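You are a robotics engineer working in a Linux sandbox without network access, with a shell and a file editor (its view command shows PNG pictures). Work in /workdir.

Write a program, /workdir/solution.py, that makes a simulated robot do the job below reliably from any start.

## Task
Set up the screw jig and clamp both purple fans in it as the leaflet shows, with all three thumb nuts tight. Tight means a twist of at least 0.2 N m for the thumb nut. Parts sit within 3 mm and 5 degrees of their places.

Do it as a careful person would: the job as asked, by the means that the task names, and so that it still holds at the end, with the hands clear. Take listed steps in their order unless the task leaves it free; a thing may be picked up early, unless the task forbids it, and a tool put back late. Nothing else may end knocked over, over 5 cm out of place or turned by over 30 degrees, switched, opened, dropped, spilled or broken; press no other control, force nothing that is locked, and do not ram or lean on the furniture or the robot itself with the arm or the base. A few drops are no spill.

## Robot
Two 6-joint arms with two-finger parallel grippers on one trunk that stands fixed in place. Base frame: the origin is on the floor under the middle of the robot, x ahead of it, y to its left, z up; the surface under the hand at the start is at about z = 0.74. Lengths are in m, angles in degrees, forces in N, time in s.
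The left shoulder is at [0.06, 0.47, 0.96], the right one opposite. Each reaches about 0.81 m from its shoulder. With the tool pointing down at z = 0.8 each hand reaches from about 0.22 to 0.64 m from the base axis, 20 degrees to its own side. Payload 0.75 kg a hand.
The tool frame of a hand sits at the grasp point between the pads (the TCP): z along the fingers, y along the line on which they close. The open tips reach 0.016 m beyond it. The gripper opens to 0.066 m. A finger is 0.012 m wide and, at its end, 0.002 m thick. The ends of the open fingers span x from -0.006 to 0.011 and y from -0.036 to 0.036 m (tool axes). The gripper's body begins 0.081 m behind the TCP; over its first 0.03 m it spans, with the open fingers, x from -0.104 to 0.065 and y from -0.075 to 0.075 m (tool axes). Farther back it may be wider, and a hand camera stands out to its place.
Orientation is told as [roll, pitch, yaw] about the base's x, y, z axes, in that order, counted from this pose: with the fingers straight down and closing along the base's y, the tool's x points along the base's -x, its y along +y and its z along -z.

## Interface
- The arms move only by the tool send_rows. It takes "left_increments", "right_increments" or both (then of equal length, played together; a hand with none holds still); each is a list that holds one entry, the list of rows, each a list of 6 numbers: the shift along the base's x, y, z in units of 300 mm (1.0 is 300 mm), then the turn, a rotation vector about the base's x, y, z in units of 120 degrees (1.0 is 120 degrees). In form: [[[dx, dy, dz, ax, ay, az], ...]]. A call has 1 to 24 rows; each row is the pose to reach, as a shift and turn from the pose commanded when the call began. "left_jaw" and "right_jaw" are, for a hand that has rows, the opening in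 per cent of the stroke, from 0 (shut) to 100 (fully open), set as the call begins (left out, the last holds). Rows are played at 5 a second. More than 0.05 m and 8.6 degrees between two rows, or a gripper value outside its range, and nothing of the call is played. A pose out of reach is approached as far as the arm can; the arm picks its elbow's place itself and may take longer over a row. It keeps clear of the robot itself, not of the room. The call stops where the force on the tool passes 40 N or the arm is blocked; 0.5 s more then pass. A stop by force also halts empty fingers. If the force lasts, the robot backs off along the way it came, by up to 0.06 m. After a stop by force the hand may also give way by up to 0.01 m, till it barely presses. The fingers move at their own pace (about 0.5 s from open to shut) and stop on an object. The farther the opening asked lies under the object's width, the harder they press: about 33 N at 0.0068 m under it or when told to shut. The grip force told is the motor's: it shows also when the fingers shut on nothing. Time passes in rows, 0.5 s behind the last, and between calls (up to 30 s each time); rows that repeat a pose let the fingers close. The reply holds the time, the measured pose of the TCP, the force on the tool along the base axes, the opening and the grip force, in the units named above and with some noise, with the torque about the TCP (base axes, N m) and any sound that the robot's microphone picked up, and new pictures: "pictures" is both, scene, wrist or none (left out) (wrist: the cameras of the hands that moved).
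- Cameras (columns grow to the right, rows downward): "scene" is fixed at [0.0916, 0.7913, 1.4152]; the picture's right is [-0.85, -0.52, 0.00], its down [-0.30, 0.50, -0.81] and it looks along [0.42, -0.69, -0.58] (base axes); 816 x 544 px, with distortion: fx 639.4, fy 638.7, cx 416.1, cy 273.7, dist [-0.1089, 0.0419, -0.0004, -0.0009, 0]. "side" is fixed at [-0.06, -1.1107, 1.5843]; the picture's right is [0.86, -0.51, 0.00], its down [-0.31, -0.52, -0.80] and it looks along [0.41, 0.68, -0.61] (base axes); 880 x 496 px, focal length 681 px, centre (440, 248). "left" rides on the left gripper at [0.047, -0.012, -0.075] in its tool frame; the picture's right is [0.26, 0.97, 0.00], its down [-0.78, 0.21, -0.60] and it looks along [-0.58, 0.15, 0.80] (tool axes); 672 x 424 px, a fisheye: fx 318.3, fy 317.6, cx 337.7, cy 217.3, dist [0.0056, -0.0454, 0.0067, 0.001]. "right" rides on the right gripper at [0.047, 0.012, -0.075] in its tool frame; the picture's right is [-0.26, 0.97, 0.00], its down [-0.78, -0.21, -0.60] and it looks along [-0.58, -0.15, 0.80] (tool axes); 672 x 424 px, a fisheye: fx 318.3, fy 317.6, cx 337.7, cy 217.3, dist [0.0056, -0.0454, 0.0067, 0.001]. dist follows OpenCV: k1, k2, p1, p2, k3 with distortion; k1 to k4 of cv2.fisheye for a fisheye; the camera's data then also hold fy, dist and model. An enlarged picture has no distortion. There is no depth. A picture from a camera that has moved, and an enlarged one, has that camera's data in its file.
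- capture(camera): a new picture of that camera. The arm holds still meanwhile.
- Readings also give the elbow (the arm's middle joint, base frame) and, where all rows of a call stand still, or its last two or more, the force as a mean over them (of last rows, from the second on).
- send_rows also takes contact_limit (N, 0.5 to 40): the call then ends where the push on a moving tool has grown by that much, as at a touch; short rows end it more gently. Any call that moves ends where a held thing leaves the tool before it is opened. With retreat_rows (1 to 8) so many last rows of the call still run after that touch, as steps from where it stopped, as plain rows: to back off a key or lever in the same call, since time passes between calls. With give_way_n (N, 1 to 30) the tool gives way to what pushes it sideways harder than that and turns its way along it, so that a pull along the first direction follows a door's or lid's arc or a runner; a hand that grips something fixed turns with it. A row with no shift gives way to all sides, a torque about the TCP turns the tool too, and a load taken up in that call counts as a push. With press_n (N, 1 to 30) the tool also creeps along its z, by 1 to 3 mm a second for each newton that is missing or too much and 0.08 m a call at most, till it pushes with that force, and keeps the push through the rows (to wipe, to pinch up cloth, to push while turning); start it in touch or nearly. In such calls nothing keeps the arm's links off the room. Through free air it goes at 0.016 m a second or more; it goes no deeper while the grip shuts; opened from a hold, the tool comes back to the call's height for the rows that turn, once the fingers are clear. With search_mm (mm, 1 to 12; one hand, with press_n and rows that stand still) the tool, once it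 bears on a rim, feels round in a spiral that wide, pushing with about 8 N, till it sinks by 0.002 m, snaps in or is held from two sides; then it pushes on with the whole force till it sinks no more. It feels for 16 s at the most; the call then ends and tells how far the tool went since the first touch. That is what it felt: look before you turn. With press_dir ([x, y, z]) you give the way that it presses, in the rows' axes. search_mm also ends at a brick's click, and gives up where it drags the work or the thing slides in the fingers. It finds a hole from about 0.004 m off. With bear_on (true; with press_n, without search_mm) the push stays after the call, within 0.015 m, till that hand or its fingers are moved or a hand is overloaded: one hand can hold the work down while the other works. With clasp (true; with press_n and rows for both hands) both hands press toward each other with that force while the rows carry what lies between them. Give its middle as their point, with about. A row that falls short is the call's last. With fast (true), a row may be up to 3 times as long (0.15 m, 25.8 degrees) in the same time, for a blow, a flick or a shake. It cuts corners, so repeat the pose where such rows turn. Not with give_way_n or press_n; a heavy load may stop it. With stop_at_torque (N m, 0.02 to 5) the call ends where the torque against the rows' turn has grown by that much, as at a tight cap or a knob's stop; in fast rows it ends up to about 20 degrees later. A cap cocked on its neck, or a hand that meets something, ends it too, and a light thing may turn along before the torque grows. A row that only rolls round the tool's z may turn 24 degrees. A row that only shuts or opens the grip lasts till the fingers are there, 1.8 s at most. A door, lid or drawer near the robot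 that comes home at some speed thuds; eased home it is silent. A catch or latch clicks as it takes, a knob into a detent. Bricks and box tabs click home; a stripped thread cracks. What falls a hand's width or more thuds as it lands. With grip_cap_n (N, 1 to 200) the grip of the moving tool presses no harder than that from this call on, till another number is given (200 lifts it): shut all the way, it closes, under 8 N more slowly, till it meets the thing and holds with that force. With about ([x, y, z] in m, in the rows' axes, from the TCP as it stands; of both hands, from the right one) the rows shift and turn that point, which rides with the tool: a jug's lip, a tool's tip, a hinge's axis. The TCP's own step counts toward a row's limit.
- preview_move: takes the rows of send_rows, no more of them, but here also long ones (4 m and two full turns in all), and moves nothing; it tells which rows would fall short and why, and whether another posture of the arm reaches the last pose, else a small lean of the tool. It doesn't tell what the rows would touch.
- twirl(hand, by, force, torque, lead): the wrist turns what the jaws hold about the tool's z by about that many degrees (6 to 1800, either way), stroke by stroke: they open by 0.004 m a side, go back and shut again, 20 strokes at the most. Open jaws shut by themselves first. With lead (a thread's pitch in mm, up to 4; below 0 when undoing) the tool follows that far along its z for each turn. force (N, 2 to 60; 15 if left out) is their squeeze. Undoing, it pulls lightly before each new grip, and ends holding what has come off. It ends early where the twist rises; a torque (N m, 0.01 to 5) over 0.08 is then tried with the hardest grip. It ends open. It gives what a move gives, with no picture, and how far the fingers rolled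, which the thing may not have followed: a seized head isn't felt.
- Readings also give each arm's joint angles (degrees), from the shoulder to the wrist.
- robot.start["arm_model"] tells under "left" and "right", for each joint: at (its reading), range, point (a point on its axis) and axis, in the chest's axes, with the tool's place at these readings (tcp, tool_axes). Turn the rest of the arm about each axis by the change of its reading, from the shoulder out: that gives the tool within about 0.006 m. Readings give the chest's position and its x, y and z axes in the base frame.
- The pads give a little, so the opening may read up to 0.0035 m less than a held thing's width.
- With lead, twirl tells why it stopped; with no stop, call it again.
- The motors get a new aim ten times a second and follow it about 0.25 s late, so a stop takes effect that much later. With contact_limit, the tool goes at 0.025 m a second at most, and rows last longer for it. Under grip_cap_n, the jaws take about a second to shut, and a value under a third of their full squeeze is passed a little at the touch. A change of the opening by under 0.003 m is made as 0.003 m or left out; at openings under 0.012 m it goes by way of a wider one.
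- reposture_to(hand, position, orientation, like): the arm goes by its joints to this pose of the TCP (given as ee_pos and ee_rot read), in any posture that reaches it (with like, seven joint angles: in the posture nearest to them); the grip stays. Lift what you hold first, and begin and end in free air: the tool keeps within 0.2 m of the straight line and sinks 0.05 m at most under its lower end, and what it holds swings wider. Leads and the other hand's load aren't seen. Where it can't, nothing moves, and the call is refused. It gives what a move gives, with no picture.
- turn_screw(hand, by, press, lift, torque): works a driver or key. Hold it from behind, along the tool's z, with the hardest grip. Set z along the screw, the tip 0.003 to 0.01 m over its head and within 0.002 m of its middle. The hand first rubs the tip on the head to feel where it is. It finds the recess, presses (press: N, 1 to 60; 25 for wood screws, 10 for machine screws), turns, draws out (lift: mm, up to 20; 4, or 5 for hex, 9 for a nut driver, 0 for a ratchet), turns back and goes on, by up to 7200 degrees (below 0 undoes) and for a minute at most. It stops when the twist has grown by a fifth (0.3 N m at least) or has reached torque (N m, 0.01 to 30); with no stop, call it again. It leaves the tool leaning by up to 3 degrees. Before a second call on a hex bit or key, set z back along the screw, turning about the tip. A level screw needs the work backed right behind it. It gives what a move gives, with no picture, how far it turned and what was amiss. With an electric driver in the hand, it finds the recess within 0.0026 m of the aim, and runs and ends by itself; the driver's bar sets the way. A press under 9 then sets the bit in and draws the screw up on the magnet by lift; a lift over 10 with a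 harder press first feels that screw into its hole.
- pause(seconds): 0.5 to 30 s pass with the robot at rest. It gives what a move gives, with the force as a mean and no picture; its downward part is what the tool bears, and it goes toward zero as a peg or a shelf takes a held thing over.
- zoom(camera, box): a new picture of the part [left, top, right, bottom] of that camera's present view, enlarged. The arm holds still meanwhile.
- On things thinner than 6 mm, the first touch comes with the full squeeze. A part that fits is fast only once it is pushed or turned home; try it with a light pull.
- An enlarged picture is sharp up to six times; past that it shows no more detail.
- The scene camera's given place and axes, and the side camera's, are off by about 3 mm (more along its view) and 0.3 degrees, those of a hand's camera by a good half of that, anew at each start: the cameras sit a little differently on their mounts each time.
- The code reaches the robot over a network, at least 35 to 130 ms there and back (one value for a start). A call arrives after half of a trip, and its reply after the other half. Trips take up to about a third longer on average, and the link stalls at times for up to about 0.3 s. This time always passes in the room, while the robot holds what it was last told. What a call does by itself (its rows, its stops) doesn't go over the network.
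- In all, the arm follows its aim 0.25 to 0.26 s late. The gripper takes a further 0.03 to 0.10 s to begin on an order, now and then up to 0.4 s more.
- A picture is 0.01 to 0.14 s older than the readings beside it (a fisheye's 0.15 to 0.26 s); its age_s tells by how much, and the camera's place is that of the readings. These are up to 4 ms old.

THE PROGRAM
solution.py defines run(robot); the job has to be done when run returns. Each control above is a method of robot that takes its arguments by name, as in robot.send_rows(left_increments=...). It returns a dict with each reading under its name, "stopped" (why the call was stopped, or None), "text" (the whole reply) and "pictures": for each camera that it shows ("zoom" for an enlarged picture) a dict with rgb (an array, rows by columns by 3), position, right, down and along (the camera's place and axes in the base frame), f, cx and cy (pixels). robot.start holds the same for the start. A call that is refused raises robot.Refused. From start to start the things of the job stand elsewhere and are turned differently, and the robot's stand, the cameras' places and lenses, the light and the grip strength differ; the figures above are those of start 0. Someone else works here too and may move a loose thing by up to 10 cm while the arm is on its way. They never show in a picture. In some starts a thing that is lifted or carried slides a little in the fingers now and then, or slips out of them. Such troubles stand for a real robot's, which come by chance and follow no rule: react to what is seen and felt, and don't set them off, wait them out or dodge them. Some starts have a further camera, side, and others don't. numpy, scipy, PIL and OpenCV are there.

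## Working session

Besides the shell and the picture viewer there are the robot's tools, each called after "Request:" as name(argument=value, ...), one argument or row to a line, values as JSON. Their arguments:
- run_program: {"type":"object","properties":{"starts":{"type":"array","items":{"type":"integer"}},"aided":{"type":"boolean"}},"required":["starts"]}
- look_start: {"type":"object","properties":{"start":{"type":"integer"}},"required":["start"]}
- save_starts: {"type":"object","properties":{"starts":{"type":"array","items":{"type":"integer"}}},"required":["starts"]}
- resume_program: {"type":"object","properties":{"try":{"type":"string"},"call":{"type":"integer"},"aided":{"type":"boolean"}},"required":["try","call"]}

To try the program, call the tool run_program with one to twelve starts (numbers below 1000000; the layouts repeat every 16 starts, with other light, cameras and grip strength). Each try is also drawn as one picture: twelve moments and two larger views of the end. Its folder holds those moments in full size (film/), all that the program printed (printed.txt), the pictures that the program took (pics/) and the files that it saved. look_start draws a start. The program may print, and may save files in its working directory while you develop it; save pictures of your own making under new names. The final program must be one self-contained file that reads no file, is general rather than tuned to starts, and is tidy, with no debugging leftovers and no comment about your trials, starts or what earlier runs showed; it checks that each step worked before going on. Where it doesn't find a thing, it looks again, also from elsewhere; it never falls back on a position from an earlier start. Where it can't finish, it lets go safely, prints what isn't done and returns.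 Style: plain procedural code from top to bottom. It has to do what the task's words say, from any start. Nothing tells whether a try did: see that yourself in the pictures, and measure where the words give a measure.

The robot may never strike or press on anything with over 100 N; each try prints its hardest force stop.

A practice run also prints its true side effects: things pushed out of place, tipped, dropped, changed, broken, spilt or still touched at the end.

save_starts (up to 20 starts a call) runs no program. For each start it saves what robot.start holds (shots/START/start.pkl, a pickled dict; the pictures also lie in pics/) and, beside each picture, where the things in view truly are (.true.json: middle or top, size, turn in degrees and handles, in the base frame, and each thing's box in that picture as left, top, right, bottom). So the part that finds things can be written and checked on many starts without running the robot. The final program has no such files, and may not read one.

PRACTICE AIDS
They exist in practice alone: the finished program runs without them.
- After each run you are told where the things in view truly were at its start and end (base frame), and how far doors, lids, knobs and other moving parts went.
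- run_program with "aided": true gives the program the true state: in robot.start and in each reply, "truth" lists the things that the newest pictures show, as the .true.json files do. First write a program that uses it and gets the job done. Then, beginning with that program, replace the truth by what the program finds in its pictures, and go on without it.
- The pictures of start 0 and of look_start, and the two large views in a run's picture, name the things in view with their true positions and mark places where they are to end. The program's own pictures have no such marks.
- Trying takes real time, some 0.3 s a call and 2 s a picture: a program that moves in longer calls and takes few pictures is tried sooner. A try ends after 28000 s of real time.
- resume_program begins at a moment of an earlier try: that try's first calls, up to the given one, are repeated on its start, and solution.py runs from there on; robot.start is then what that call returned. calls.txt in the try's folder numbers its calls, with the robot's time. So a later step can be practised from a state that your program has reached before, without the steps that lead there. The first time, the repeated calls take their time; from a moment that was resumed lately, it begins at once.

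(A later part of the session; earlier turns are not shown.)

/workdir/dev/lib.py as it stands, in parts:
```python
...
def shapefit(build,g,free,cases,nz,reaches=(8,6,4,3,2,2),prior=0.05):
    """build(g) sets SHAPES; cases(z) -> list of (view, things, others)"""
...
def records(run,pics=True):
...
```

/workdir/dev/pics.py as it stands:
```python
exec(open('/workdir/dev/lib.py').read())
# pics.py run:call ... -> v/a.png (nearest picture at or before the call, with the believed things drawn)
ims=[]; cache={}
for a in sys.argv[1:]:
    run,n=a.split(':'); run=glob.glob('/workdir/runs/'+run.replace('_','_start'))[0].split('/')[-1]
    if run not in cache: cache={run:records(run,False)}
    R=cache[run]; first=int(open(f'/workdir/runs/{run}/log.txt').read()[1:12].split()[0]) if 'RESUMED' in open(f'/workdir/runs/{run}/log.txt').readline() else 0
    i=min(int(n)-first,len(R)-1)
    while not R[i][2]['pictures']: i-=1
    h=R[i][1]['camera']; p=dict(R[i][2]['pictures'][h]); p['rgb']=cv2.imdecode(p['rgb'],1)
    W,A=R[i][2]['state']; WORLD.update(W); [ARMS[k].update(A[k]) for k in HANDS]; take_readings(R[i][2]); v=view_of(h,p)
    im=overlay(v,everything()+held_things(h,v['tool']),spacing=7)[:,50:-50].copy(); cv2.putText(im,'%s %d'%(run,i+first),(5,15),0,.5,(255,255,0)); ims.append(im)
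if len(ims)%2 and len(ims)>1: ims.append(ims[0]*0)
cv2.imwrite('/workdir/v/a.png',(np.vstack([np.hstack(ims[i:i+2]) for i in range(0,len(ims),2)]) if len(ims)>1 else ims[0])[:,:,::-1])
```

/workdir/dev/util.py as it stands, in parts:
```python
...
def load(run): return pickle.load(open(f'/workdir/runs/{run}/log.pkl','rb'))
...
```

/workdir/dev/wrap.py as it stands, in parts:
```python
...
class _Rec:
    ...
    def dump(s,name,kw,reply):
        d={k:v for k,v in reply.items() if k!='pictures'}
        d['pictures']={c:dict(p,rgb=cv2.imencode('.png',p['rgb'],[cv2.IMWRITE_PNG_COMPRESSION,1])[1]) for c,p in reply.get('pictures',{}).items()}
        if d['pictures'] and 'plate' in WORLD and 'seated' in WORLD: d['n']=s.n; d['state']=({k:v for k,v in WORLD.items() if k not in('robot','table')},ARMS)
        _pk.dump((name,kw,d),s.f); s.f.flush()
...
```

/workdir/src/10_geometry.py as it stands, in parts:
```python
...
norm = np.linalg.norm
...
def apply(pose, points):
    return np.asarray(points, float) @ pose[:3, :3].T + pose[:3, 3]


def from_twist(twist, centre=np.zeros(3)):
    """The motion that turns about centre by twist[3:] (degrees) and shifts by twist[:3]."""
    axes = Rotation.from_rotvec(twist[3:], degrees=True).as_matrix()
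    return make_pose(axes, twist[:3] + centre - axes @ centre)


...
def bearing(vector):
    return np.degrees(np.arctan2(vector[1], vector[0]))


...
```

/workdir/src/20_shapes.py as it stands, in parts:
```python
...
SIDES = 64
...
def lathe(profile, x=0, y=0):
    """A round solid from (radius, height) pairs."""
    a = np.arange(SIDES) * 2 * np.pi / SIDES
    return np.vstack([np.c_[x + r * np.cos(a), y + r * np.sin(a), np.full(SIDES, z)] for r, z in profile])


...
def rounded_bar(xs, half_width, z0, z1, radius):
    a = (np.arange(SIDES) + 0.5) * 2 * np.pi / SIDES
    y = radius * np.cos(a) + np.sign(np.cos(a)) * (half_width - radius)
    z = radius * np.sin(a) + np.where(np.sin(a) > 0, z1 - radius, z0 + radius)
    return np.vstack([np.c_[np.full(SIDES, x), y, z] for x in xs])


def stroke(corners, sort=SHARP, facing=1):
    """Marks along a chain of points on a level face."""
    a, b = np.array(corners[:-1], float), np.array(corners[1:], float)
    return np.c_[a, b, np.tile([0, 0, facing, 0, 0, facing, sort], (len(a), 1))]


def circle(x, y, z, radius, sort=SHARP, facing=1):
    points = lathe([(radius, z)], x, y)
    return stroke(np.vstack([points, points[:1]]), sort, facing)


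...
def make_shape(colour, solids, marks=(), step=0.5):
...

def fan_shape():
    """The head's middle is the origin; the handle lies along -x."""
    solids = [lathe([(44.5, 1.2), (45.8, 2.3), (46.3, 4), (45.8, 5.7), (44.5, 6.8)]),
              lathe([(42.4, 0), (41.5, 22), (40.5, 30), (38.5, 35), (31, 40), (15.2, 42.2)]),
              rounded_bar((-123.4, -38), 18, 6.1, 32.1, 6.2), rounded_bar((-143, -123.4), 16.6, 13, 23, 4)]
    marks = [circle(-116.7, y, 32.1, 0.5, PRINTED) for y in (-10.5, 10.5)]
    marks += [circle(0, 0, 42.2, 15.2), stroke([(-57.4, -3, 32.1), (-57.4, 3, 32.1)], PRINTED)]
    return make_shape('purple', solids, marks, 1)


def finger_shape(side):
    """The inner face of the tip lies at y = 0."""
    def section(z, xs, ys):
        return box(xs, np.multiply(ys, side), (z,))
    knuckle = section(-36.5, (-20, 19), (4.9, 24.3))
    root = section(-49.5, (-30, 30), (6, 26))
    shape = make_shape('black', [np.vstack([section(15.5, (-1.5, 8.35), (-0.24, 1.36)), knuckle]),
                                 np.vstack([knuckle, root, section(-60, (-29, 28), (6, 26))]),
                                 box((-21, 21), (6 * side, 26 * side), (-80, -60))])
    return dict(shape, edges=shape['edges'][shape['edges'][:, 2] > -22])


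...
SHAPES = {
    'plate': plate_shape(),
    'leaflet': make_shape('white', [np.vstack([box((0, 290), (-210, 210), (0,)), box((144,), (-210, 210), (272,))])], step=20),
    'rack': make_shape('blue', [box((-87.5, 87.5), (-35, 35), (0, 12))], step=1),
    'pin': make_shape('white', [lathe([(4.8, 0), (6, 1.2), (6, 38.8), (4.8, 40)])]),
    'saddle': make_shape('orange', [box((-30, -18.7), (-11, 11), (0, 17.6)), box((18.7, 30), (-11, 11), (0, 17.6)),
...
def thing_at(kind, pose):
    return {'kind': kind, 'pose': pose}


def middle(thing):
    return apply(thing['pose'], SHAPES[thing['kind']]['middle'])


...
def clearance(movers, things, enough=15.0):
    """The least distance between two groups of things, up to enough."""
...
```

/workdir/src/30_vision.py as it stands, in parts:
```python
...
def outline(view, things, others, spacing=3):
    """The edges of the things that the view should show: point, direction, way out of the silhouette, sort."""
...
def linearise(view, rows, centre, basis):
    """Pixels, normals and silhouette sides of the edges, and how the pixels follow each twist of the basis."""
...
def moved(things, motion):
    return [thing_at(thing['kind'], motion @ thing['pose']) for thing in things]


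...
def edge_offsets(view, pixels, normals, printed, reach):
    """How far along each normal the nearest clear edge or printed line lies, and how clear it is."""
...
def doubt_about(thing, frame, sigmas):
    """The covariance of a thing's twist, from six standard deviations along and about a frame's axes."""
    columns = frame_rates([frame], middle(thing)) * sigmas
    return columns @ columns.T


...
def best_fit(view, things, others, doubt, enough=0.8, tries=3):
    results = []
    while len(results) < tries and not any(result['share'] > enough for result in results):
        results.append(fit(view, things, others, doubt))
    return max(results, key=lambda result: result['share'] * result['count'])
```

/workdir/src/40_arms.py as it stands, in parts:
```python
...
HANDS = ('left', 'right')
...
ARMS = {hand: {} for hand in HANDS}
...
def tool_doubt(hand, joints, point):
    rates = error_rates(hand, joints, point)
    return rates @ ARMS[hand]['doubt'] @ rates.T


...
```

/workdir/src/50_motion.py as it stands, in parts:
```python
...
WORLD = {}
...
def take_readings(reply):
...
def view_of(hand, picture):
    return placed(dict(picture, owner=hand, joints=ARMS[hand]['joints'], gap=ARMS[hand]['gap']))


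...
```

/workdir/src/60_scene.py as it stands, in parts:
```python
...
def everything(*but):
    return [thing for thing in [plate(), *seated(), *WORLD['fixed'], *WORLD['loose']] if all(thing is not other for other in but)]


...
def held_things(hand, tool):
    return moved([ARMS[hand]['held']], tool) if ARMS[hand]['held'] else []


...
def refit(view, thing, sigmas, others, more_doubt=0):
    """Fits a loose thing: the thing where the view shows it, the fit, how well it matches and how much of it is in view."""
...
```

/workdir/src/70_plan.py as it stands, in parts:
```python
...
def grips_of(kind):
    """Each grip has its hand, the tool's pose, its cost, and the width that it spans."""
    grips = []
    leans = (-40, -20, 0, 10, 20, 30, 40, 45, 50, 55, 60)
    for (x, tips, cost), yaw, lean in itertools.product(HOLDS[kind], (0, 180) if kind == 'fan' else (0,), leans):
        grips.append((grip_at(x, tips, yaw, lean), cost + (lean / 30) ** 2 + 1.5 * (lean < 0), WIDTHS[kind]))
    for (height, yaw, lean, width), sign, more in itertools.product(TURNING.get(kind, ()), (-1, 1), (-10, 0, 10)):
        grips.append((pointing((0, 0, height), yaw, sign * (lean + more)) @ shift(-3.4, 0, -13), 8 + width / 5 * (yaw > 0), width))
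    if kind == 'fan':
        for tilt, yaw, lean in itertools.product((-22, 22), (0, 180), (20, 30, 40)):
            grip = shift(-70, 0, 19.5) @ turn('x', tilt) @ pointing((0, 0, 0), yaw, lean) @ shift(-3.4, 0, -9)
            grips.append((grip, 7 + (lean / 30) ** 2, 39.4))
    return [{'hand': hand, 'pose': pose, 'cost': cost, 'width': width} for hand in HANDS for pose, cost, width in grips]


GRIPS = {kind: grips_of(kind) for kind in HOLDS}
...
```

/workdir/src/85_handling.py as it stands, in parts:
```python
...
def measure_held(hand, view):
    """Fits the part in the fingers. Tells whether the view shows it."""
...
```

View /workdir/v/a.png

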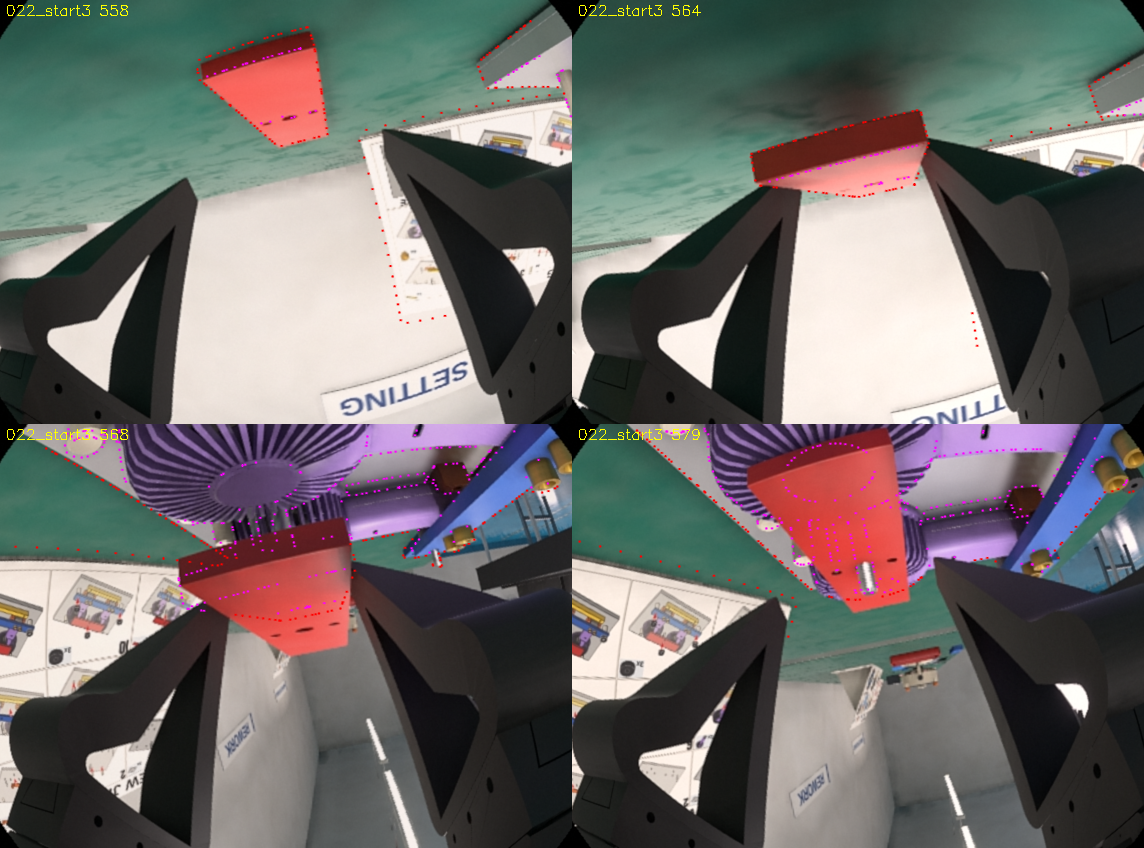

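```bash
cd /workdir && cat dev/lib.py | head -60; python3 dev/pics.py 022_3:228 022_3:240 022_8:306 022_4:214
```

```text
import sys,time,json,glob,os; sys.path.insert(0,'/workdir/dev')
from util import *
for f in sorted(glob.glob('/workdir/src/*.py')): exec(compile(open(f).read(),f,'exec'))
np.set_printoptions(precision=2,suppress=True,linewidth=200)
def overlay(view,things,others=(),k=1,im=None,col=None,spacing=3):
    im=cv2.resize(view['rgb'],None,fx=k,fy=k,interpolation=cv2.INTER_CUBIC) if im is None else im
    rows=outline(view,list(things),list(others),spacing)
    for (u,v),r in zip((project(view,rows[:,:3])+0.5)*k-0.5,rows): cv2.circle(im,(int(u*16),int(v*16)),9,col or ((255,0,0) if r[6:9].any() else (255,0,255)),-1,cv2.LINE_AA,4)
    return im
def campose_mm(pic):
    U,_,V=np.linalg.svd(np.array([pic['right'],pic['down'],pic['along']]).T); return make_pose(U@V,np.array(pic['position'])*1000)
def readpose(r,h): return make_pose(Rotation.from_euler('xyz',r[h+'_ee_rot'],degrees=True).as_matrix()@np.diag([-1,1,-1]),np.array(r[h+'_ee_pos'])*1000)
from scipy.spatial import cKDTree
def shapefit(build,g,free,cases,nz,reaches=(8,6,4,3,2,2),prior=0.05):
    """build(g) sets SHAPES; cases(z) -> list of (view, things, others)"""
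    g=dict(g); z=np.zeros(nz)
    def model(g,z):
        build(g); out=[]
        for view,things,others in cases(z):
            rows=outline(view,things,others,1); px,nn,_,_=linearise(view,rows,np.zeros(3),np.eye(6)[:,:1]); out.append((px,nn,rows[:,9]))
        return out
    def resid(ms,meas):
        r=[]
        for (px,nn,_),(P,N,w,P0) in zip(ms,meas):
            f=lambda p,n:np.c_[p,8*(n[:,0]**2-n[:,1]**2),16*n.prod(1)]
            d,j=cKDTree(f(px,nn)).query(f(P0,N)); r.append(np.where(d<2.5,((P-px[j])*nn[j]).sum(1)*np.sign((nn[j]*N).sum(1)),np.nan))
        return np.concatenate(r)
    for reach in reaches:
        ms=model(g,z); meas=[]
        for (view,_,_),(px,nn,k) in zip(cases(z),ms):
            o,w=edge_offsets(view,px[::3],nn[::3],k[::3]==2,reach); meas.append((px[::3]+o[:,None]*nn[::3],nn[::3],w,px[::3]))
        y=resid(ms,meas); w=np.concatenate([m[2] for m in meas])
        A=[(y-resid(model(dict(g,**{f:g[f]+0.05}),z),meas))/0.05 for f in free]
        build(g); b0=build; build=lambda g:None
        A+=[(y-resid(model(g,z+0.03*e),meas))/0.03 for e in np.eye(nz)]; build=b0
        A=np.array(A).T; ok=np.isfinite(A).all(1)&(np.abs(A).max(1)<25); A,y,w=A[ok],y[ok],w[ok]; d=np.zeros(A.shape[1]); z0=np.r_[np.zeros(len(free)),z]
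        for sc in (reach,reach/2,reach/3,reach/3):
            ww=w/(1+((y-A@d)/sc)**2)**2; H=A.T@(A*ww[:,None])+np.eye(len(d))*np.r_[[3]*len(free),[prior]*nz]; d=np.linalg.solve(H,A.T@(ww*y)-prior*z0)
        for j,f in enumerate(free): g[f]+=d[j]
        z=z+d[len(free):]
    r=y-A@d; good=(abs(r)<1)&(w>.2); build(g)
    print(' '.join('%s=%.2f'%(f,g[f]) for f in free),'| n',good.sum(),'/',len(r),'rms %.2f'%r[good].std())
    return g,z
def mount0(h):
    s=1 if h=='left' else -1
    U,_,V=np.linalg.svd(np.array([[0.2555*s,-0.776,-0.5767],[0.9668,0.2052*s,0.1522*s],[0,-0.5964,0.8027]])); return make_pose(U@V,[47,-12.4*s,-75.5])
def records(run,pics=True):
    out=[]
    with open(f'/workdir/runs/{run}/rec.pkl','rb') as f:
        while True:
            try: n,kw,d=pickle.load(f)
            except (EOFError,pickle.UnpicklingError): break
            if pics:
                for p in d['pictures'].values(): p['rgb']=cv2.imdecode(p['rgb'],1)
            out.append((n,kw,d))
    return out
def say(*a): print(*[round(float(x),2) if isinstance(x,(float,np.floating)) else x for x in a])
def aimtrace(R,h):
    out=[];P=None
    for i,(n,kw,d) in enumerate(R):
```

View /workdir/v/a.png

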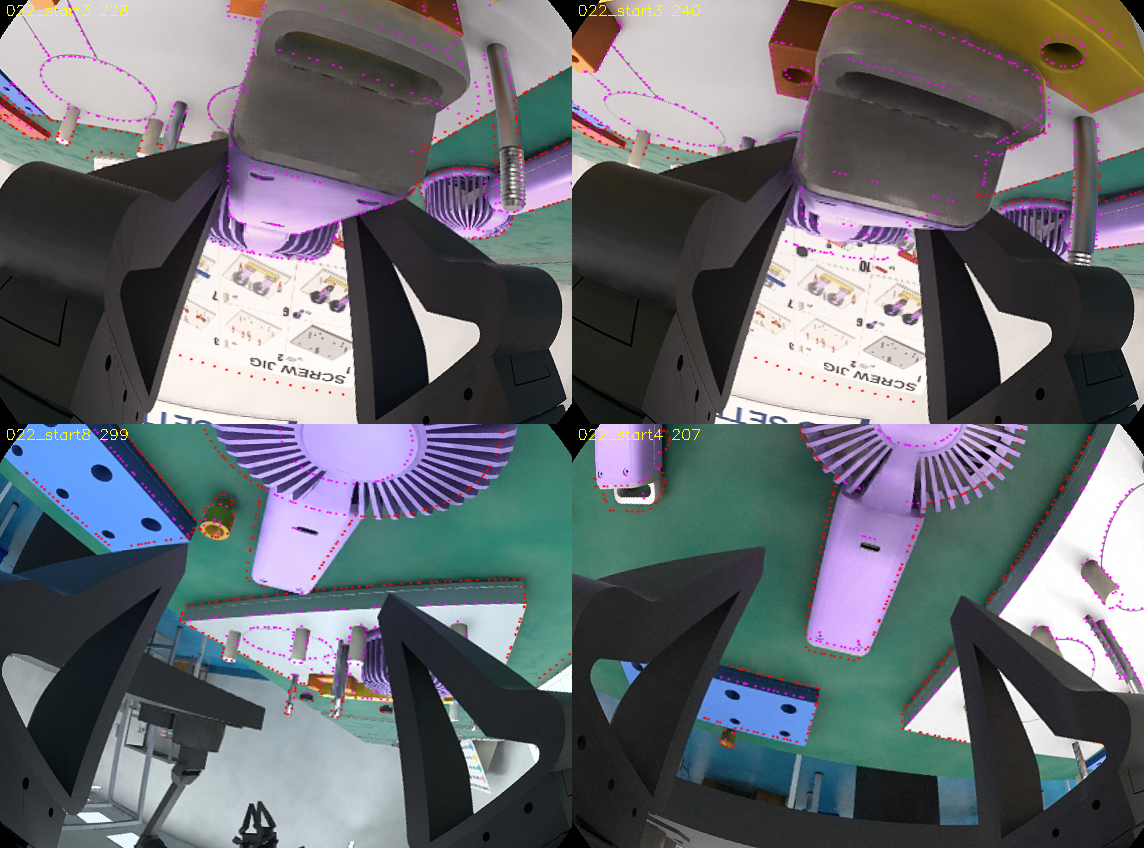

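```bash
cd /workdir && cat > dev/f1.py <<'EOF'
exec(open('/workdir/dev/lib.py').read())
import re
# collect views of fans (held / located / checked) with the pose found afterwards
out=[]
for run in sorted(glob.glob('/workdir/runs/022_*')):
    run=run.split('/')[-1]; R=records(run,False); kind=None
    for l in open(f'/workdir/runs/{run}/log.txt'):
        if 'MARK' in l: kind=l.split('MARK ')[1].strip()
        m=re.match(r'\[(\d+) \d+\]   (held|locate|check) ',l)
        if kind=='fan' and m:
            i=int(m[1]); h=R[i][1]['camera']; p=dict(R[i][2]['pictures'][h]); p['rgb']=cv2.imdecode(p['rgb'],1)
            W,A=R[i][2]['state']; WORLD.update(W); [ARMS[k].update(A[k]) for k in HANDS]; take_readings(R[i][2]); v=view_of(h,p)
            if m[2]=='held':
                measure_held(h,v); t=held_things(h,v['tool'])[0]; others=everything()
            elif m[2]=='locate':
                t=min([t for t in WORLD['loose'] if t['kind']=='fan'],key=lambda t:norm(middle(t)-v['tool'][:3,3])); others=everything(t)
                s=refit(v,t,(6,3,.5,.2,.2,3),others,2*tool_doubt(h,v['joints'],middle(t))); t=thing_at('fan',s['motion']@t['pose'])
            else: continue
            out.append((run,i,m[2],v,t,others))
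pickle.dump(out,open('/workdir/v/fans.pkl','wb'))
print([(o[0][-1],o[1],o[2][0]) for o in out])
EOF
python3 dev/f1.py | tail -1
```

```text
[('0', 222, 'l'), ('0', 228, 'h'), ('0', 230, 'h'), ('0', 237, 'h'), ('0', 245, 'l'), ('0', 251, 'h'), ('0', 253, 'h'), ('0', 261, 'h'), ('3', 220, 'l'), ('3', 226, 'h'), ('3', 228, 'h'), ('3', 240, 'h'), ('3', 243, 'h'), ('3', 245, 'h'), ('3', 248, 'h'), ('3', 253, 'h'), ('3', 270, 'l'), ('3', 276, 'h'), ('3', 278, 'h'), ('3', 286, 'h'), ('3', 296, 'l'), ('3', 302, 'h'), ('3', 304, 'h'), ('3', 309, 'h'), ('3', 312, 'h'), ('3', 322, 'h'), ('3', 332, 'l'), ('3', 338, 'h'), ('3', 341, 'h'), ('3', 351, 'h'), ('3', 354, 'h'), ('3', 359, 'h'), ('4', 207, 'l'), ('4', 215, 'h'), ('4', 218, 'h'), ('4', 223, 'h'), ('4', 241, 'l'), ('4', 247, 'h'), ('4', 250, 'h'), ('4', 256, 'h'), ('4', 272, 'l'), ('4', 278, 'h'), ('4', 281, 'h'), ('4', 289, 'h'), ('4', 298, 'l'), ('4', 307, 'h'), ('4', 312, 'h'), ('4', 318, 'h'), ('8', 222, 'l'), ('8', 228, 'h'), ('8', 230, 'h'), ('8', 234, 'h'), ('8', 243, 'l'), ('8', 249, 'h'), ('8', 252, 'h'), ('8', 266, 'h'), ('8', 277, 'l'), ('8', 283, 'h'), ('8', 285, 'h'), ('8', 291, 'h'), ('8', 299, 'l'), ('8', 308, 'h'), ('8', 310, 'h'), ('8', 313, 'h'), ('8', 318, 'h'), ('8', 334, 'l'), ('8', 340, 'h'), ('8', 342, 'h'), ('8', 354, 'h'), ('8', 357, 'h'), ('8', 369, 'h')]
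```

```bash
cd /workdir && cat > dev/f2.py <<'EOF'
exec(open('/workdir/dev/lib.py').read())
F=pickle.load(open('/workdir/v/fans.pkl','rb')); ims=[]
for a in sys.argv[1:]:
    k,n=a.split(':'); run,i,what,v,t,others=[o for o in F if o[0].endswith('t'+k) and o[1]==int(n)][0]
    d=doubt_about(t,t['pose'],(1.5,1,1.5,1,1,1)); r=best_fit(v,[t],others,d); t=moved([t],r['motion'])[0]
    rows=outline(v,[t],others); px,nn,_,_=linearise(v,rows,np.zeros(3),np.eye(6)[:,:1]); o,c=edge_offsets(v,px,nn,rows[:,9]==2,2); ok=(abs(o)<1)&(c>.2)
    K=2; im=cv2.resize(v['rgb'],None,fx=K,fy=K,interpolation=cv2.INTER_CUBIC)
    for p,g in zip((px+.5)*K-.5,ok): cv2.circle(im,tuple((p*16).astype(int).tolist()),16,(0,255,0) if g else (255,0,0),-1,cv2.LINE_AA,4)
    c=((px.min(0)+px.max(0))/2*K).astype(int); x0=int(np.clip(c[0]-330,0,672*K-660)); y0=int(np.clip(c[1]-280,0,424*K-560))
    im=im[y0:y0+560,x0:x0+660].copy(); cv2.putText(im,'%s %.2f'%(a,r['share']),(5,15),0,.5,(255,255,0)); ims.append(im)
cv2.imwrite('/workdir/v/a.png',np.vstack([np.hstack(ims[i:i+2]) for i in range(0,len(ims),2)])[:,:,::-1])
EOF
python3 dev/f2.py 3:226 8:308 4:215 3:220
```

```text
(no output)
```

View /workdir/v/a.png

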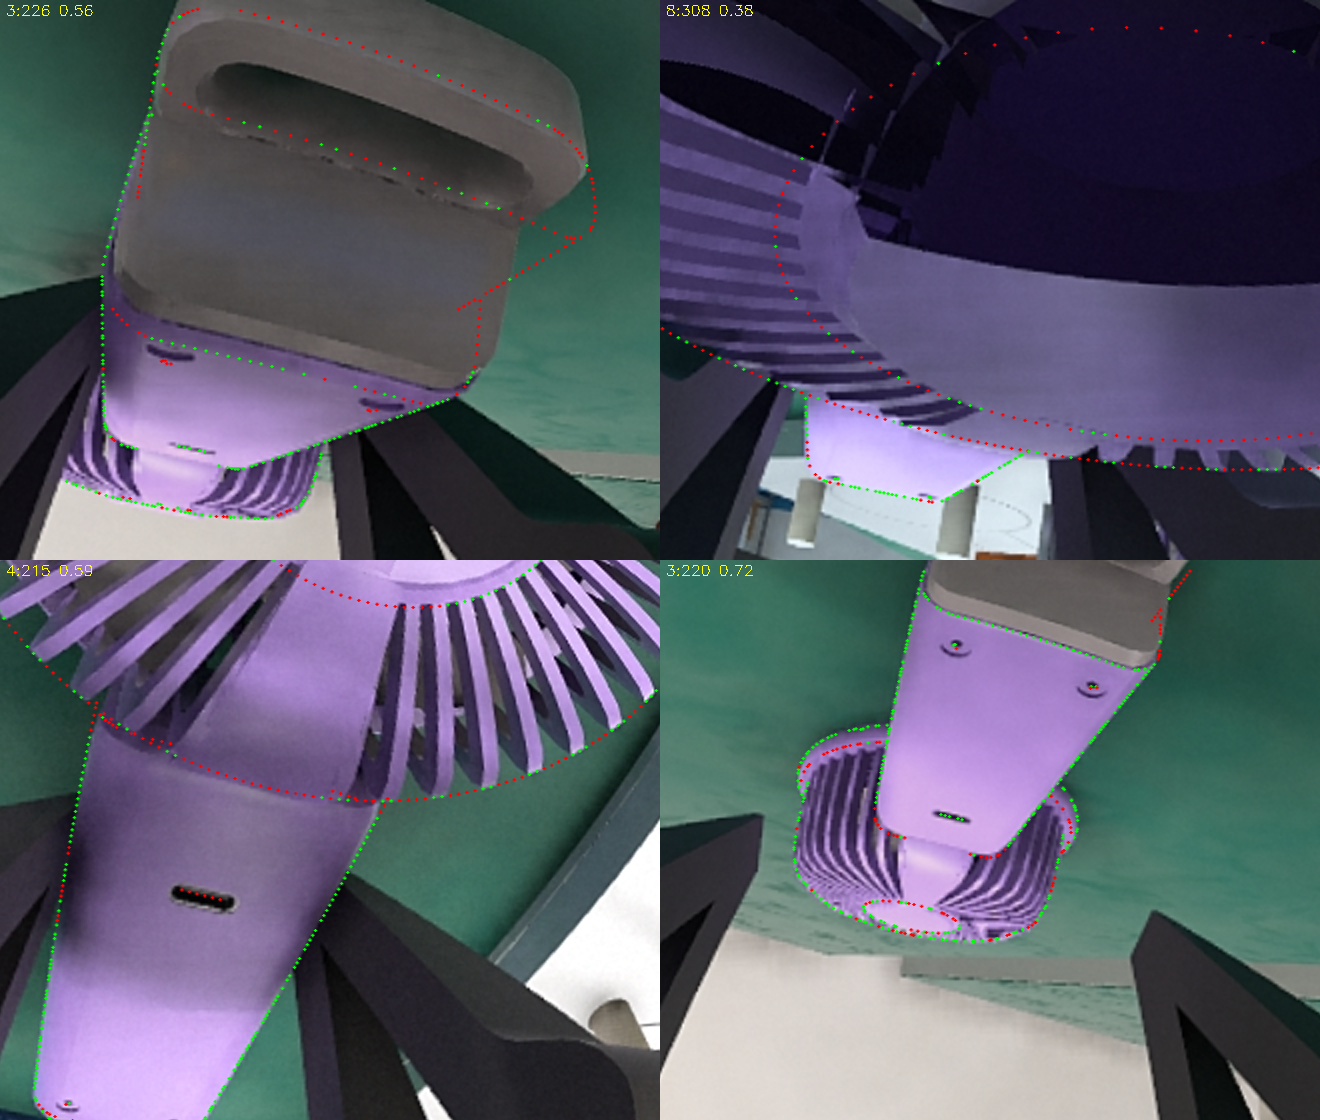

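```bash
cd /workdir && cat > dev/f3.py <<'EOF'
exec(open('/workdir/dev/lib.py').read())
F=pickle.load(open('/workdir/v/fans.pkl','rb'))
def slab(x0,x1,hw,zs,radius):
    a=(np.arange(SIDES)+0.5)*2*np.pi/SIDES
    x=radius*np.cos(a)+np.where(np.cos(a)>0,x1-radius,x0+radius); y=radius*np.sin(a)+np.sign(np.sin(a))*(hw-radius)
    return np.vstack([np.c_[x,y,np.full(SIDES,z)] for z in zs])
def build(g):
    solids=[lathe([(44.5,1.2),(g['r']-.5,2.3),(g['r'],4),(g['r']-.5,5.7),(44.5,6.8)]),
      lathe([(42.4,0),(g['r22'],22),(g['r30'],30),(g['r35'],35),(g['r40'],40),(15.2,g['top'])]),
      rounded_bar((g['xe'],-38),g['hw'],g['z0'],g['z1'],g['hr']),
      np.vstack([rounded_bar((g['xe'],),g['hw']-.1,g['z0']+.1,g['z1']-.1,g['hr']-.1),rounded_bar((g['xc'],),g['hw']-g['cc'],g['z0']+g['cc'],g['z1']-g['cc'],g['hr']-g['cc'])]),
      slab(g['xl'],-115,g['lw'],(g['l0'],g['l1']),g['lr'])]
    ring=slab(g['sx']-g['sl'],g['sx']+g['sl'],g['sw'],(g['z1'],),g['sl']-.01)[::4]
    marks=[circle(g['cx'],y,g['z1'],g['cr']) for y in (-g['cy'],g['cy'])]+[circle(0,0,g['top'],g['hub']),stroke(np.vstack([ring,ring[:1]]))]
    SHAPES['fan']=make_shape('purple',solids,marks,1)
g=dict(r=46.3,r22=41.5,r30=40.5,r35=38.5,r40=31,top=42.2,xe=-123.4,hw=18,z0=6.1,z1=32.1,hr=6.2,xc=-126,cc=1,xl=-141.5,lw=16.2,l0=15,l1=23,lr=7,sx=-57.4,sl=1.2,sw=4,cx=-116.7,cy=10.5,cr=1.7,hub=15.2)
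if os.path.exists('/workdir/v/fang.pkl'): g=pickle.load(open('/workdir/v/fang.pkl','rb'))
build(g)
pick_=[('0',222),('0',228),('0',245),('3',220),('3',226),('3',270),('3',276),('3',296),('3',302),('4',215),('4',241),('4',247),('4',272),('4',278),('8',222),('8',228),('8',243),('8',249)]
C=[]
for k,n in pick_:
    run,i,what,v,t,others=[o for o in F if o[0].endswith('t'+k) and o[1]==n][0]
    r=best_fit(v,[t],others,doubt_about(t,t['pose'],(1.5,1,1.5,1,1,1))); C.append([v,moved([t],r['motion'])[0],[]]); print('%.2f'%r['share'],end=' ')
print()
if len(sys.argv)>1:
    cases=lambda z:[(v,moved([t],from_twist(z[6*i:6*i+6],middle(t))),o) for i,(v,t,o) in enumerate(C)]
    g,z=shapefit(build,g,[k for k in g if k not in('r','top','hw','z0')],cases,6*len(C),reaches=(8,5,3,2))
    pickle.dump(g,open('/workdir/v/fang.pkl','wb'))
EOF
timeout 560 python3 dev/f3.py go; cat > dev/f4.py <<'EOF'
exec(open('/workdir/dev/lib.py').read())
for kind,G in GRIPS.items():
    out=[]
    for g in G[:len(G)//2]:
        p=thing_at(kind,np.eye(4)); eye=apply(g['pose'],(47,-12,-75)); d=norm(SHAPES[kind]['cloud']-eye,axis=1).min()
        c=clearance([thing_at('left palm',g['pose'])],[p],30)
        if d<30 or c<8: out.append((int(g['pose'][0,3]),int(round(bearing(g['pose'][:3,1])-90)),int(round(np.degrees(np.arcsin(g['pose'][2,0])))),int(d),int(c)))
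    print(kind,out)
EOF
python3 dev/f4.py
```

```text
0.69 0.64 0.78 0.68 0.54 0.68 0.59 0.67 0.51 0.65 0.71 0.78 0.71 0.74 0.75 0.76 0.78 0.66 
r22=40.87 r30=39.55 r35=38.80 r40=32.44 xe=-122.59 z1=31.91 hr=6.29 xc=-126.01 cc=0.71 xl=-141.31 lw=17.00 l0=16.22 l1=22.54 lr=8.03 sx=-56.85 sl=1.43 sw=4.13 cx=-116.45 cy=10.61 cr=0.75 hub=15.27 | n 3225 / 4851 rms 0.44
pin []
saddle []
tail stop [(-2, 0, -40, 29, 15), (-3, 0, -45, 21, 9), (-3, 0, -50, 13, 5), (-4, 0, -55, 6, 2), (-5, 0, -60, 5, 0), (-25, 0, -50, 27, 17), (-26, 0, -55, 25, 16), (-27, 0, -60, 25, 13), (19, 0, -40, 29, 10), (18, 0, -45, 21, 4), (18, 0, -50, 13, -2), (17, 0, -55, 6, -8), (16, 0, -60, 5, -10)]
fan [(-67, 0, -45, 26, 17), (-67, 0, -50, 20, 13), (-68, 0, -55, 16, 10), (-69, 0, -60, 14, 8), (-62, -180, -30, 28, 16), (-61, -180, -40, 14, 3), (-60, -180, -45, 7, -1), (-60, -180, -50, 0, -6), (-59, -180, -55, 7, -10), (-58, -180, -60, 9, -14), (-78, -180, -30, 28, 12), (-77, -180, -40, 13, 0), (-76, -180, -45, 5, -8), (-76, -180, -50, 2, -17), (-75, -180, -55, 10, -20), (-74, -180, -60, 18, -19), (-68, -180, -28, 22, 12), (-66, -180, -37, 8, 0), (-68, -180, -28, 29, 12), (-66, -180, -37, 15, 0)]
sleeve []
bridge [(-3, 0, -45, 28, 9), (-3, 0, -50, 20, 3), (-4, 0, -55, 12, -4), (-5, 0, -60, 4, -9), (-17, 0, 40, 92, 4), (-28, 0, -45, 28, 10), (-28, 0, -50, 20, 4), (-29, 0, -55, 12, -4), (-30, 0, -60, 4, -9), (21, 0, -45, 28, 10), (21, 0, -50, 20, 3), (20, 0, -55, 12, -4), (19, 0, -60, 4, -10)]
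bush []
clamp bar [(-3, 0, -50, 24, 15), (-4, 0, -55, 18, 12), (-5, 0, -60, 14, 9), (16, 0, -50, 23, 5), (15, 0, -55, 15, 0), (14, 0, -60, 8, -5), (-60, 0, 40, 93, 7)]
nut []
```

```bash
cd /workdir && python3 - <<'EOF'
import json,glob
f=sorted(glob.glob('shots/0/pics/*scene*.true.json'))[0]
d=json.load(open(f)); d=d if isinstance(d,list) else d.get('things',d)
print([t for t in d if 'fan' in t['name']][0])
EOF
python3 dev/f3.py; sed -i 's/^F=pickle.load/exec(open("\/workdir\/dev\/f3.py").read().split("\\n",1)[1].split("pick_=")[0])\nF=pickle.load/' dev/f2.py; python3 dev/f2.py 3:226 8:249 4:215 0:222
```

```text
{'name': 'purple hand fan', 'centre': [0.56, 0.241, 0.761], 'size': [0.092, 0.189, 0.042], 'yaw': -91.0, 'tilt': 4, 'foot_top_z': [0.733, 0.789], 'handles': [[0.524, 0.242, 0.756]], 'box': [283, 315, 395, 391]}
0.66 0.71 0.70 0.77 0.65 0.75 0.56 0.74 0.59 0.61 0.63 0.69 0.69 0.66 0.63 0.66 0.74 0.68 
```

View /workdir/v/a.png

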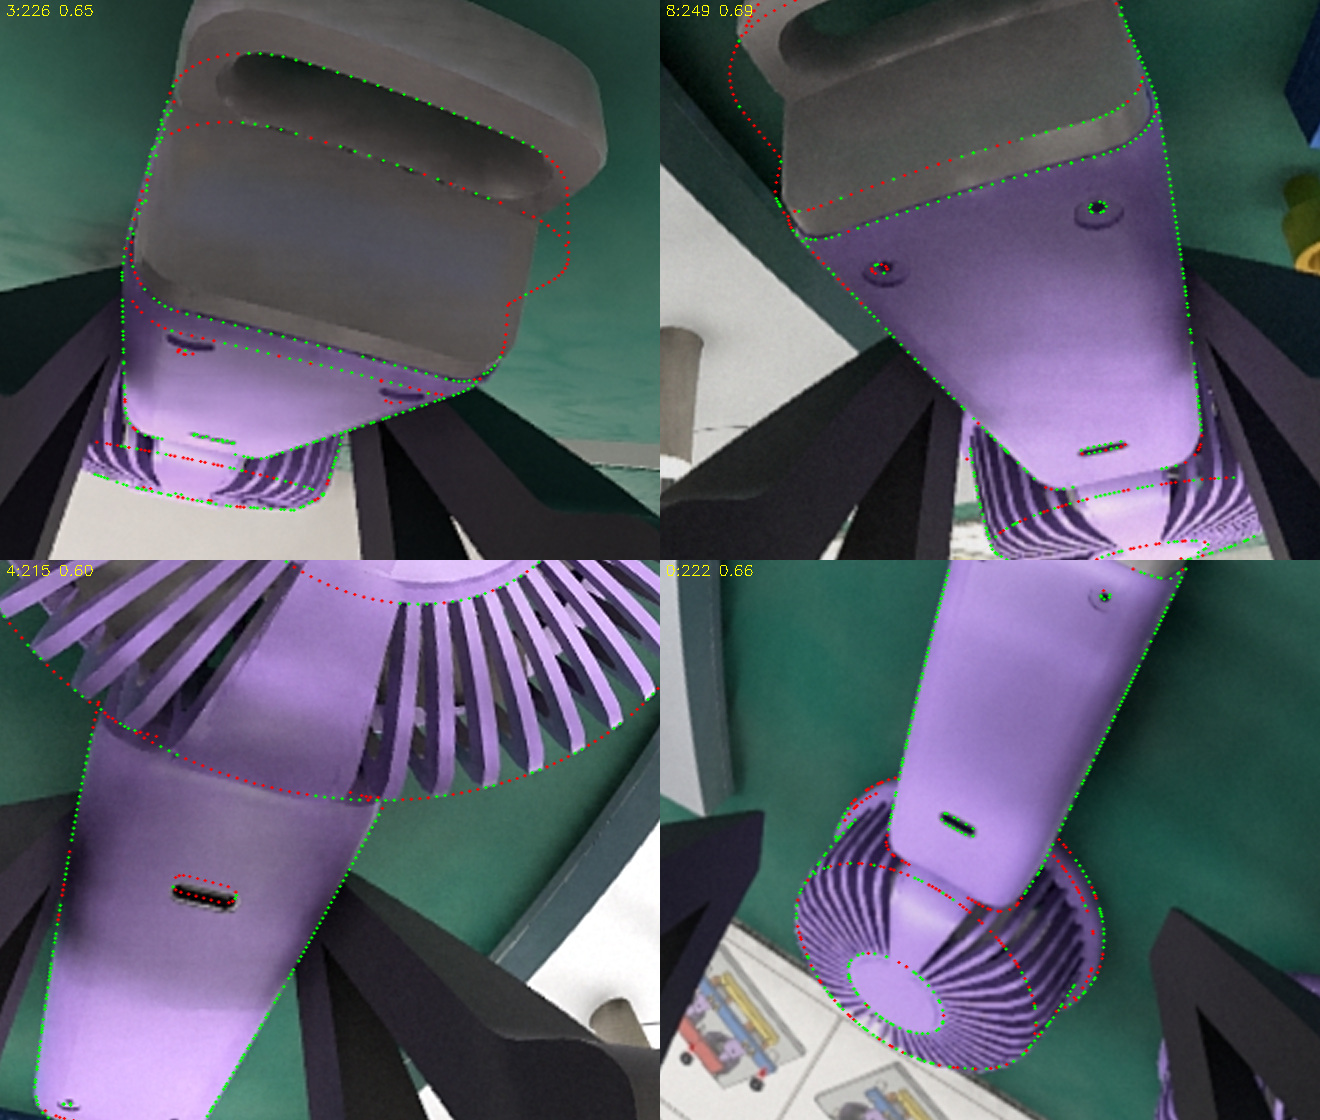

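```bash
cd /workdir && python3 - <<'EOF'
s=open('dev/f3.py').read()
s=s.replace("(g['r35'],35),(g['r40'],40),(15.2,g['top'])","(g['r35'],34.5),(g['r37'],37.3),(g['r40'],39.8),(15.2,g['top'])")
s=s.replace("SHAPES['fan']=make_shape('purple',solids,marks,1)","S=make_shape('purple',solids,marks,1); SHAPES['fan']=dict(S,edges=S['edges'][S['edges'][:,0]>g['xe']-.5])")
s=s.replace("g=dict(r=46.3,r22=41.5,r30=40.5,r35=38.5,r40=31,","g=dict(r=46.3,r22=41.2,r30=40,r35=38.7,r37=36,r40=31.5,").replace("xl=-141.5,lw=16.2,l0=15,l1=23,lr=7","xl=-143,lw=16.6,l0=14,l1=22,lr=7").replace('cr=1.7','cr=.75')
s=s.replace("not in('r','top','hw','z0')","not in('r','top','hw','z0','xc','cc','xl','lw','l0','l1','lr')")
open('dev/f3.py','w').write(s)
EOF
rm v/fang.pkl; timeout 560 python3 dev/f3.py go;  python3 dev/f3.py
```

```text
0.74 0.74 0.72 0.75 0.81 0.76 0.81 0.73 0.74 0.61 0.70 0.76 0.74 0.77 0.72 0.75 0.80 0.81 
r22=40.84 r30=38.74 r35=38.92 r37=37.21 r40=32.25 xe=-122.56 z1=31.81 hr=6.11 sx=-56.57 sl=1.44 sw=4.11 cx=-116.13 cy=10.49 cr=0.76 hub=15.16 | n 2862 / 3922 rms 0.45
0.74 0.77 0.74 0.81 0.77 0.81 0.77 0.80 0.79 0.63 0.67 0.79 0.76 0.77 0.70 0.76 0.81 0.82 
```

```bash
cd /workdir && python3 - <<'EOF'
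s=open('src/20_shapes.py').read()
a=s.index('def fan_shape'); b=s.index('def finger_shape')
s=s[:a]+'''def fan_shape():
    """The head's middle is the origin; the handle lies along -x. The grey end shows too faintly to be matched."""
    solids = [lathe([(44.5, 1.2), (45.8, 2.3), (46.3, 4), (45.8, 5.7), (44.5, 6.8)]),
              lathe([(42.4, 0), (40.8, 22), (38.9, 34.5), (37.2, 37.3), (32.2, 39.8), (15.2, 42.2)]),
              rounded_bar((-122.6, -38), 18, 6.1, 31.8, 6.1), rounded_bar((-126, -122.6), 17.6, 6.5, 31.4, 5.7),
              rounded_bar((-143, -126), 16.6, 13, 23, 4)]
    marks = [circle(-116.1, y, 31.8, 0.75) for y in (-10.5, 10.5)] + [circle(0, 0, 42.2, 15.2)]
    marks += [stroke([(x, -3.2, 31.8), (x, 3.2, 31.8)]) for x in (-58, -55.1)]
    shape = make_shape('purple', solids, marks, 1)
    return dict(shape, edges=shape['edges'][shape['edges'][:, 0] > -122.7])


'''+s[b:]
open('src/20_shapes.py','w').write(s)
s=open('src/70_plan.py').read()
s=s.replace('''    return [{'hand': hand, 'pose': pose, 'cost': cost, 'width': width} for hand in HANDS for pose, cost, width in grips]
''','''    return [{'hand': hand, 'pose': pose, 'cost': cost, 'width': width} for hand in HANDS for pose, cost, width in grips
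            if clearance([thing_at(hand + ' palm', pose)], [thing_at(kind, np.eye(4))]) > 6.5]
''')
open('src/70_plan.py','w').write(s)
EOF
for k in 3 8; do sed -n '/MARK bridge/,/MARK bush/p' runs/022_start$k/log.txt | grep -E "plan|held|near|slide|home" | cut -c1-110 | sed 's/  */ /g' ; done | head -64
```

```text
[412 705] plan right 1.19 True [ 0.5 0. 18.9 0. -20. 0. ] [ 572.1 -245.1 740. ] [503.9 -58.8 790
[421 717] held 1.0 321 [-1. -0.3 0.5 0.4 -0.3 -0.2]
[424 723] held 1.0 327 [ 0. -0. 0.2 -0.2 -0.1 0.1]
[425 725] near [ -0.7 0.5 -26.7 0.3 -0.9 -0.1]
[426 727] slide 0 [ -2. -0.2 -24.1 -0.1 0. -0.1] [8. 7.1 1.7]
[427 731] slide 1 [ 1. -1.3 -24.1 -0.4 0.5 -0.2] [-0.2 -0.1 -1.8]
[428 735] slide 2 [ -0.5 -0.4 -25.3 -0.7 0.4 -0.2] [-2.6 -2. -1.9]
[429 739] slide 3 [ 0.9 0.9 -22.5 -0.5 0.4 -0.3] [-2.6 -2.2 -2.3]
[430 743] slide 4 [ -0.4 0.1 -24. -0.3 0.4 0.2] [-4.2 -3.7 -2.4]
[432 744] held 1.0 329 [-0.3 -0. 0.1 -0.1 -2.7 -0.2]
[432 744] home False [ 1.5 0.1 -24.3 -3. 0. -0.5] 31.25
[435 746] held 1.0 328 [-0. 0. 0. -0. -0. -0.]
[436 748] near [ -1.4 -0.4 -29.5 0. -0.2 0.2]
[437 749] near [ -0.3 0.1 -26.4 0.1 -0.2 -0.2]
[438 750] slide 0 [ -0.1 -0.1 -22. -0.1 0. -0.1] [ 3.7 3.3 -3.7]
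[439 752] slide 0 [ 0.5 0.8 -14.6 0.3 -0.3 -0.1] [-2. 0. -0.9]
[440 753] slide 0 [-0.5 -0.1 -4.4 0. -0.1 -0. ] [-5.8 -5.6 7.8]
[441 754] slide 0 [-0.3 -0.2 -3.6 0. -0. -0.1] [ 0.5 -1.3 12.7]
[442 758] slide 1 [-0.3 -0.3 -3.5 -0.6 -0.2 -0. ] [-3. -6.4 12.5]
[443 762] slide 2 [-0.5 -0.4 -3.1 -0.7 0.2 -0. ] [ -8.4 -10.3 11.8]
[444 766] slide 3 [-0.5 -0.3 -3.1 -1. 0.1 0.1] [-11.3 -10.1 11.2]
[445 770] slide 4 [-0.4 -0.6 -2.8 -0.7 -0. 0. ] [-4.1 -5.6 14.5]
[447 771] held 0.99 318 [ 0.1 -0. -0.8 0.1 -0.7 -0. ]
[447 771] home False [ 0.6 0.1 -3. -1.3 -0.2 -0.2] 6.19
[450 774] held 0.99 326 [-0. -0. 0.1 0.1 0. -0. ]
[451 776] near [ 0.1 0.5 -27.8 0.3 -0.3 -0. ]
[452 778] slide 0 [ -0.3 -0.5 -20.3 0.1 -0.1 0.1] [2.4 1.9 0.6]
[453 780] slide 0 [-1. -0.9 -7.9 -0.1 0.2 -0. ] [-0.4 -2.8 16.1]
[454 781] slide 0 [-1.2 -1.1 -7.6 -0.4 0.3 -0. ] [-1.6 -2.5 17.5]
[455 785] slide 1 [-1.1 -1.2 -7.5 -1.1 0.6 -0. ] [-8.6 -9.8 11.7]
[456 789] slide 2 [-1.1 -1.2 -7.4 -1.2 0.7 0.1] [-10.8 -11.2 14.2]
[457 793] slide 3 [-1.2 -1.3 -7.3 -1.4 0.9 -0.1] [-0.9 -1.1 17.5]
[458 797] slide 4 [ 0.1 -0.2 0.4 -1.2 0.8 -0.1] [-3.7 -3.6 5.3]
[460 798] held 0.99 321 [ 0.1 0. -0.8 -0.3 1.1 0.2]
[460 798] home True [ 0. 0. -0.3 -0.1 0.6 0. ] 0.77
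[424 712] plan right 0.12 True [ 2. 0. 18.2 0. -10. 0. ] [ 542.4 -311.1 740. ] [ 499.6 -155.9 
[433 724] held 1.0 329 [-1. -0.2 -0.3 0.3 -0.1 -0.1]
[435 728] held 1.0 326 [-0. 0. 0.2 -0.4 -0. 0.1]
[436 730] near [ 0.1 0.5 -26.8 -0.1 -0.2 0.1]
[437 731] slide 0 [ -0.2 -0.5 -20.3 0. -0.2 0. ] [-0.3 0.1 0.3]
[438 733] slide 0 [-0.9 -0.6 -7.4 -0. 0.1 -0. ] [-7.4 -4.9 19.5]
[439 734] slide 0 [-1. -0.7 -7.4 -0. 0.1 -0.1] [-6.9 -5.7 18.4]
[440 738] slide 1 [-1.5 -0.7 -6.8 -0.4 0.7 -0.1] [-10.7 -8.6 16.3]
[441 742] slide 2 [-1.9 -0.8 -6.5 -0.6 1.1 0. ] [-9.8 -8. 15.7]
[442 746] slide 3 [-2.2 -0.6 -6.1 -0.9 1.3 -0.1] [-7.3 -5. 14.3]
[443 750] slide 4 [-2.1 -0.7 -5.8 -0.9 1.5 0. ] [-4.6 -4. 13.8]
[445 751] held 0.92 287 [ 0.8 -0. -2.3 0.5 1.7 -0. ]
[445 751] home False [-0.6 -0.7 -7.7 0. -0.1 0. ] 7.98
[448 754] held 0.99 327 [-0. 0. 0.2 -0.1 -0.2 0. ]
[449 756] near [ -1.3 -0.7 -30.4 -0.2 0.3 -0.1]
[450 757] near [ -0.1 -0.7 -27.8 -0.1 -0. -0.1]
[451 758] slide 0 [ 0.1 -0.5 -19.7 -0.1 -0.1 -0.1] [1.9 0.9 0.5]
[452 760] slide 0 [-1.5 -0.8 -8. -0.3 0.4 -0.2] [-4.1 -4.1 17. ]
[453 762] slide 0 [-1.6 -0.8 -8. -0.3 0.4 -0.2] [-4.7 -3.8 16.8]
[454 766] slide 1 [-1.9 -1. -7.6 -0.6 1.1 -0.1] [-10. -8.2 15.7]
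[455 770] slide 2 [-2. -0.8 -7.5 -0.7 1.5 0. ] [-5.8 -4.4 17.8]
[456 774] slide 3 [-2. -0.9 -7. -0.9 1.5 -0.1] [-4.3 -2.9 15.4]
[457 777] slide 4 [-1.9 -0.6 -6.4 -1. 1.9 0.2] [-2.1 -2.9 13.6]
[459 778] held 0.92 303 [ 0.3 -0. -1.8 0.3 2. -0.2]
[459 778] home False [-0.9 -0.4 -8.1 -0.3 -0.2 -0. ] 8.44
[462 782] held 0.99 337 [ 0. 0.1 0. -0.3 0.1 0.1]
[463 783] near [ 0.3 0.5 -27.5 0.2 -0.2 -0.1]
[464 785] slide 0 [ -0.5 -1.1 -19.4 -0.1 0.1 -0.1] [2. 1.2 0.6]
[465 786] slide 0 [-0.9 -1.1 -3.9 -0.1 0.3 -0. ] [-3.3 -2.1 14.2]
```

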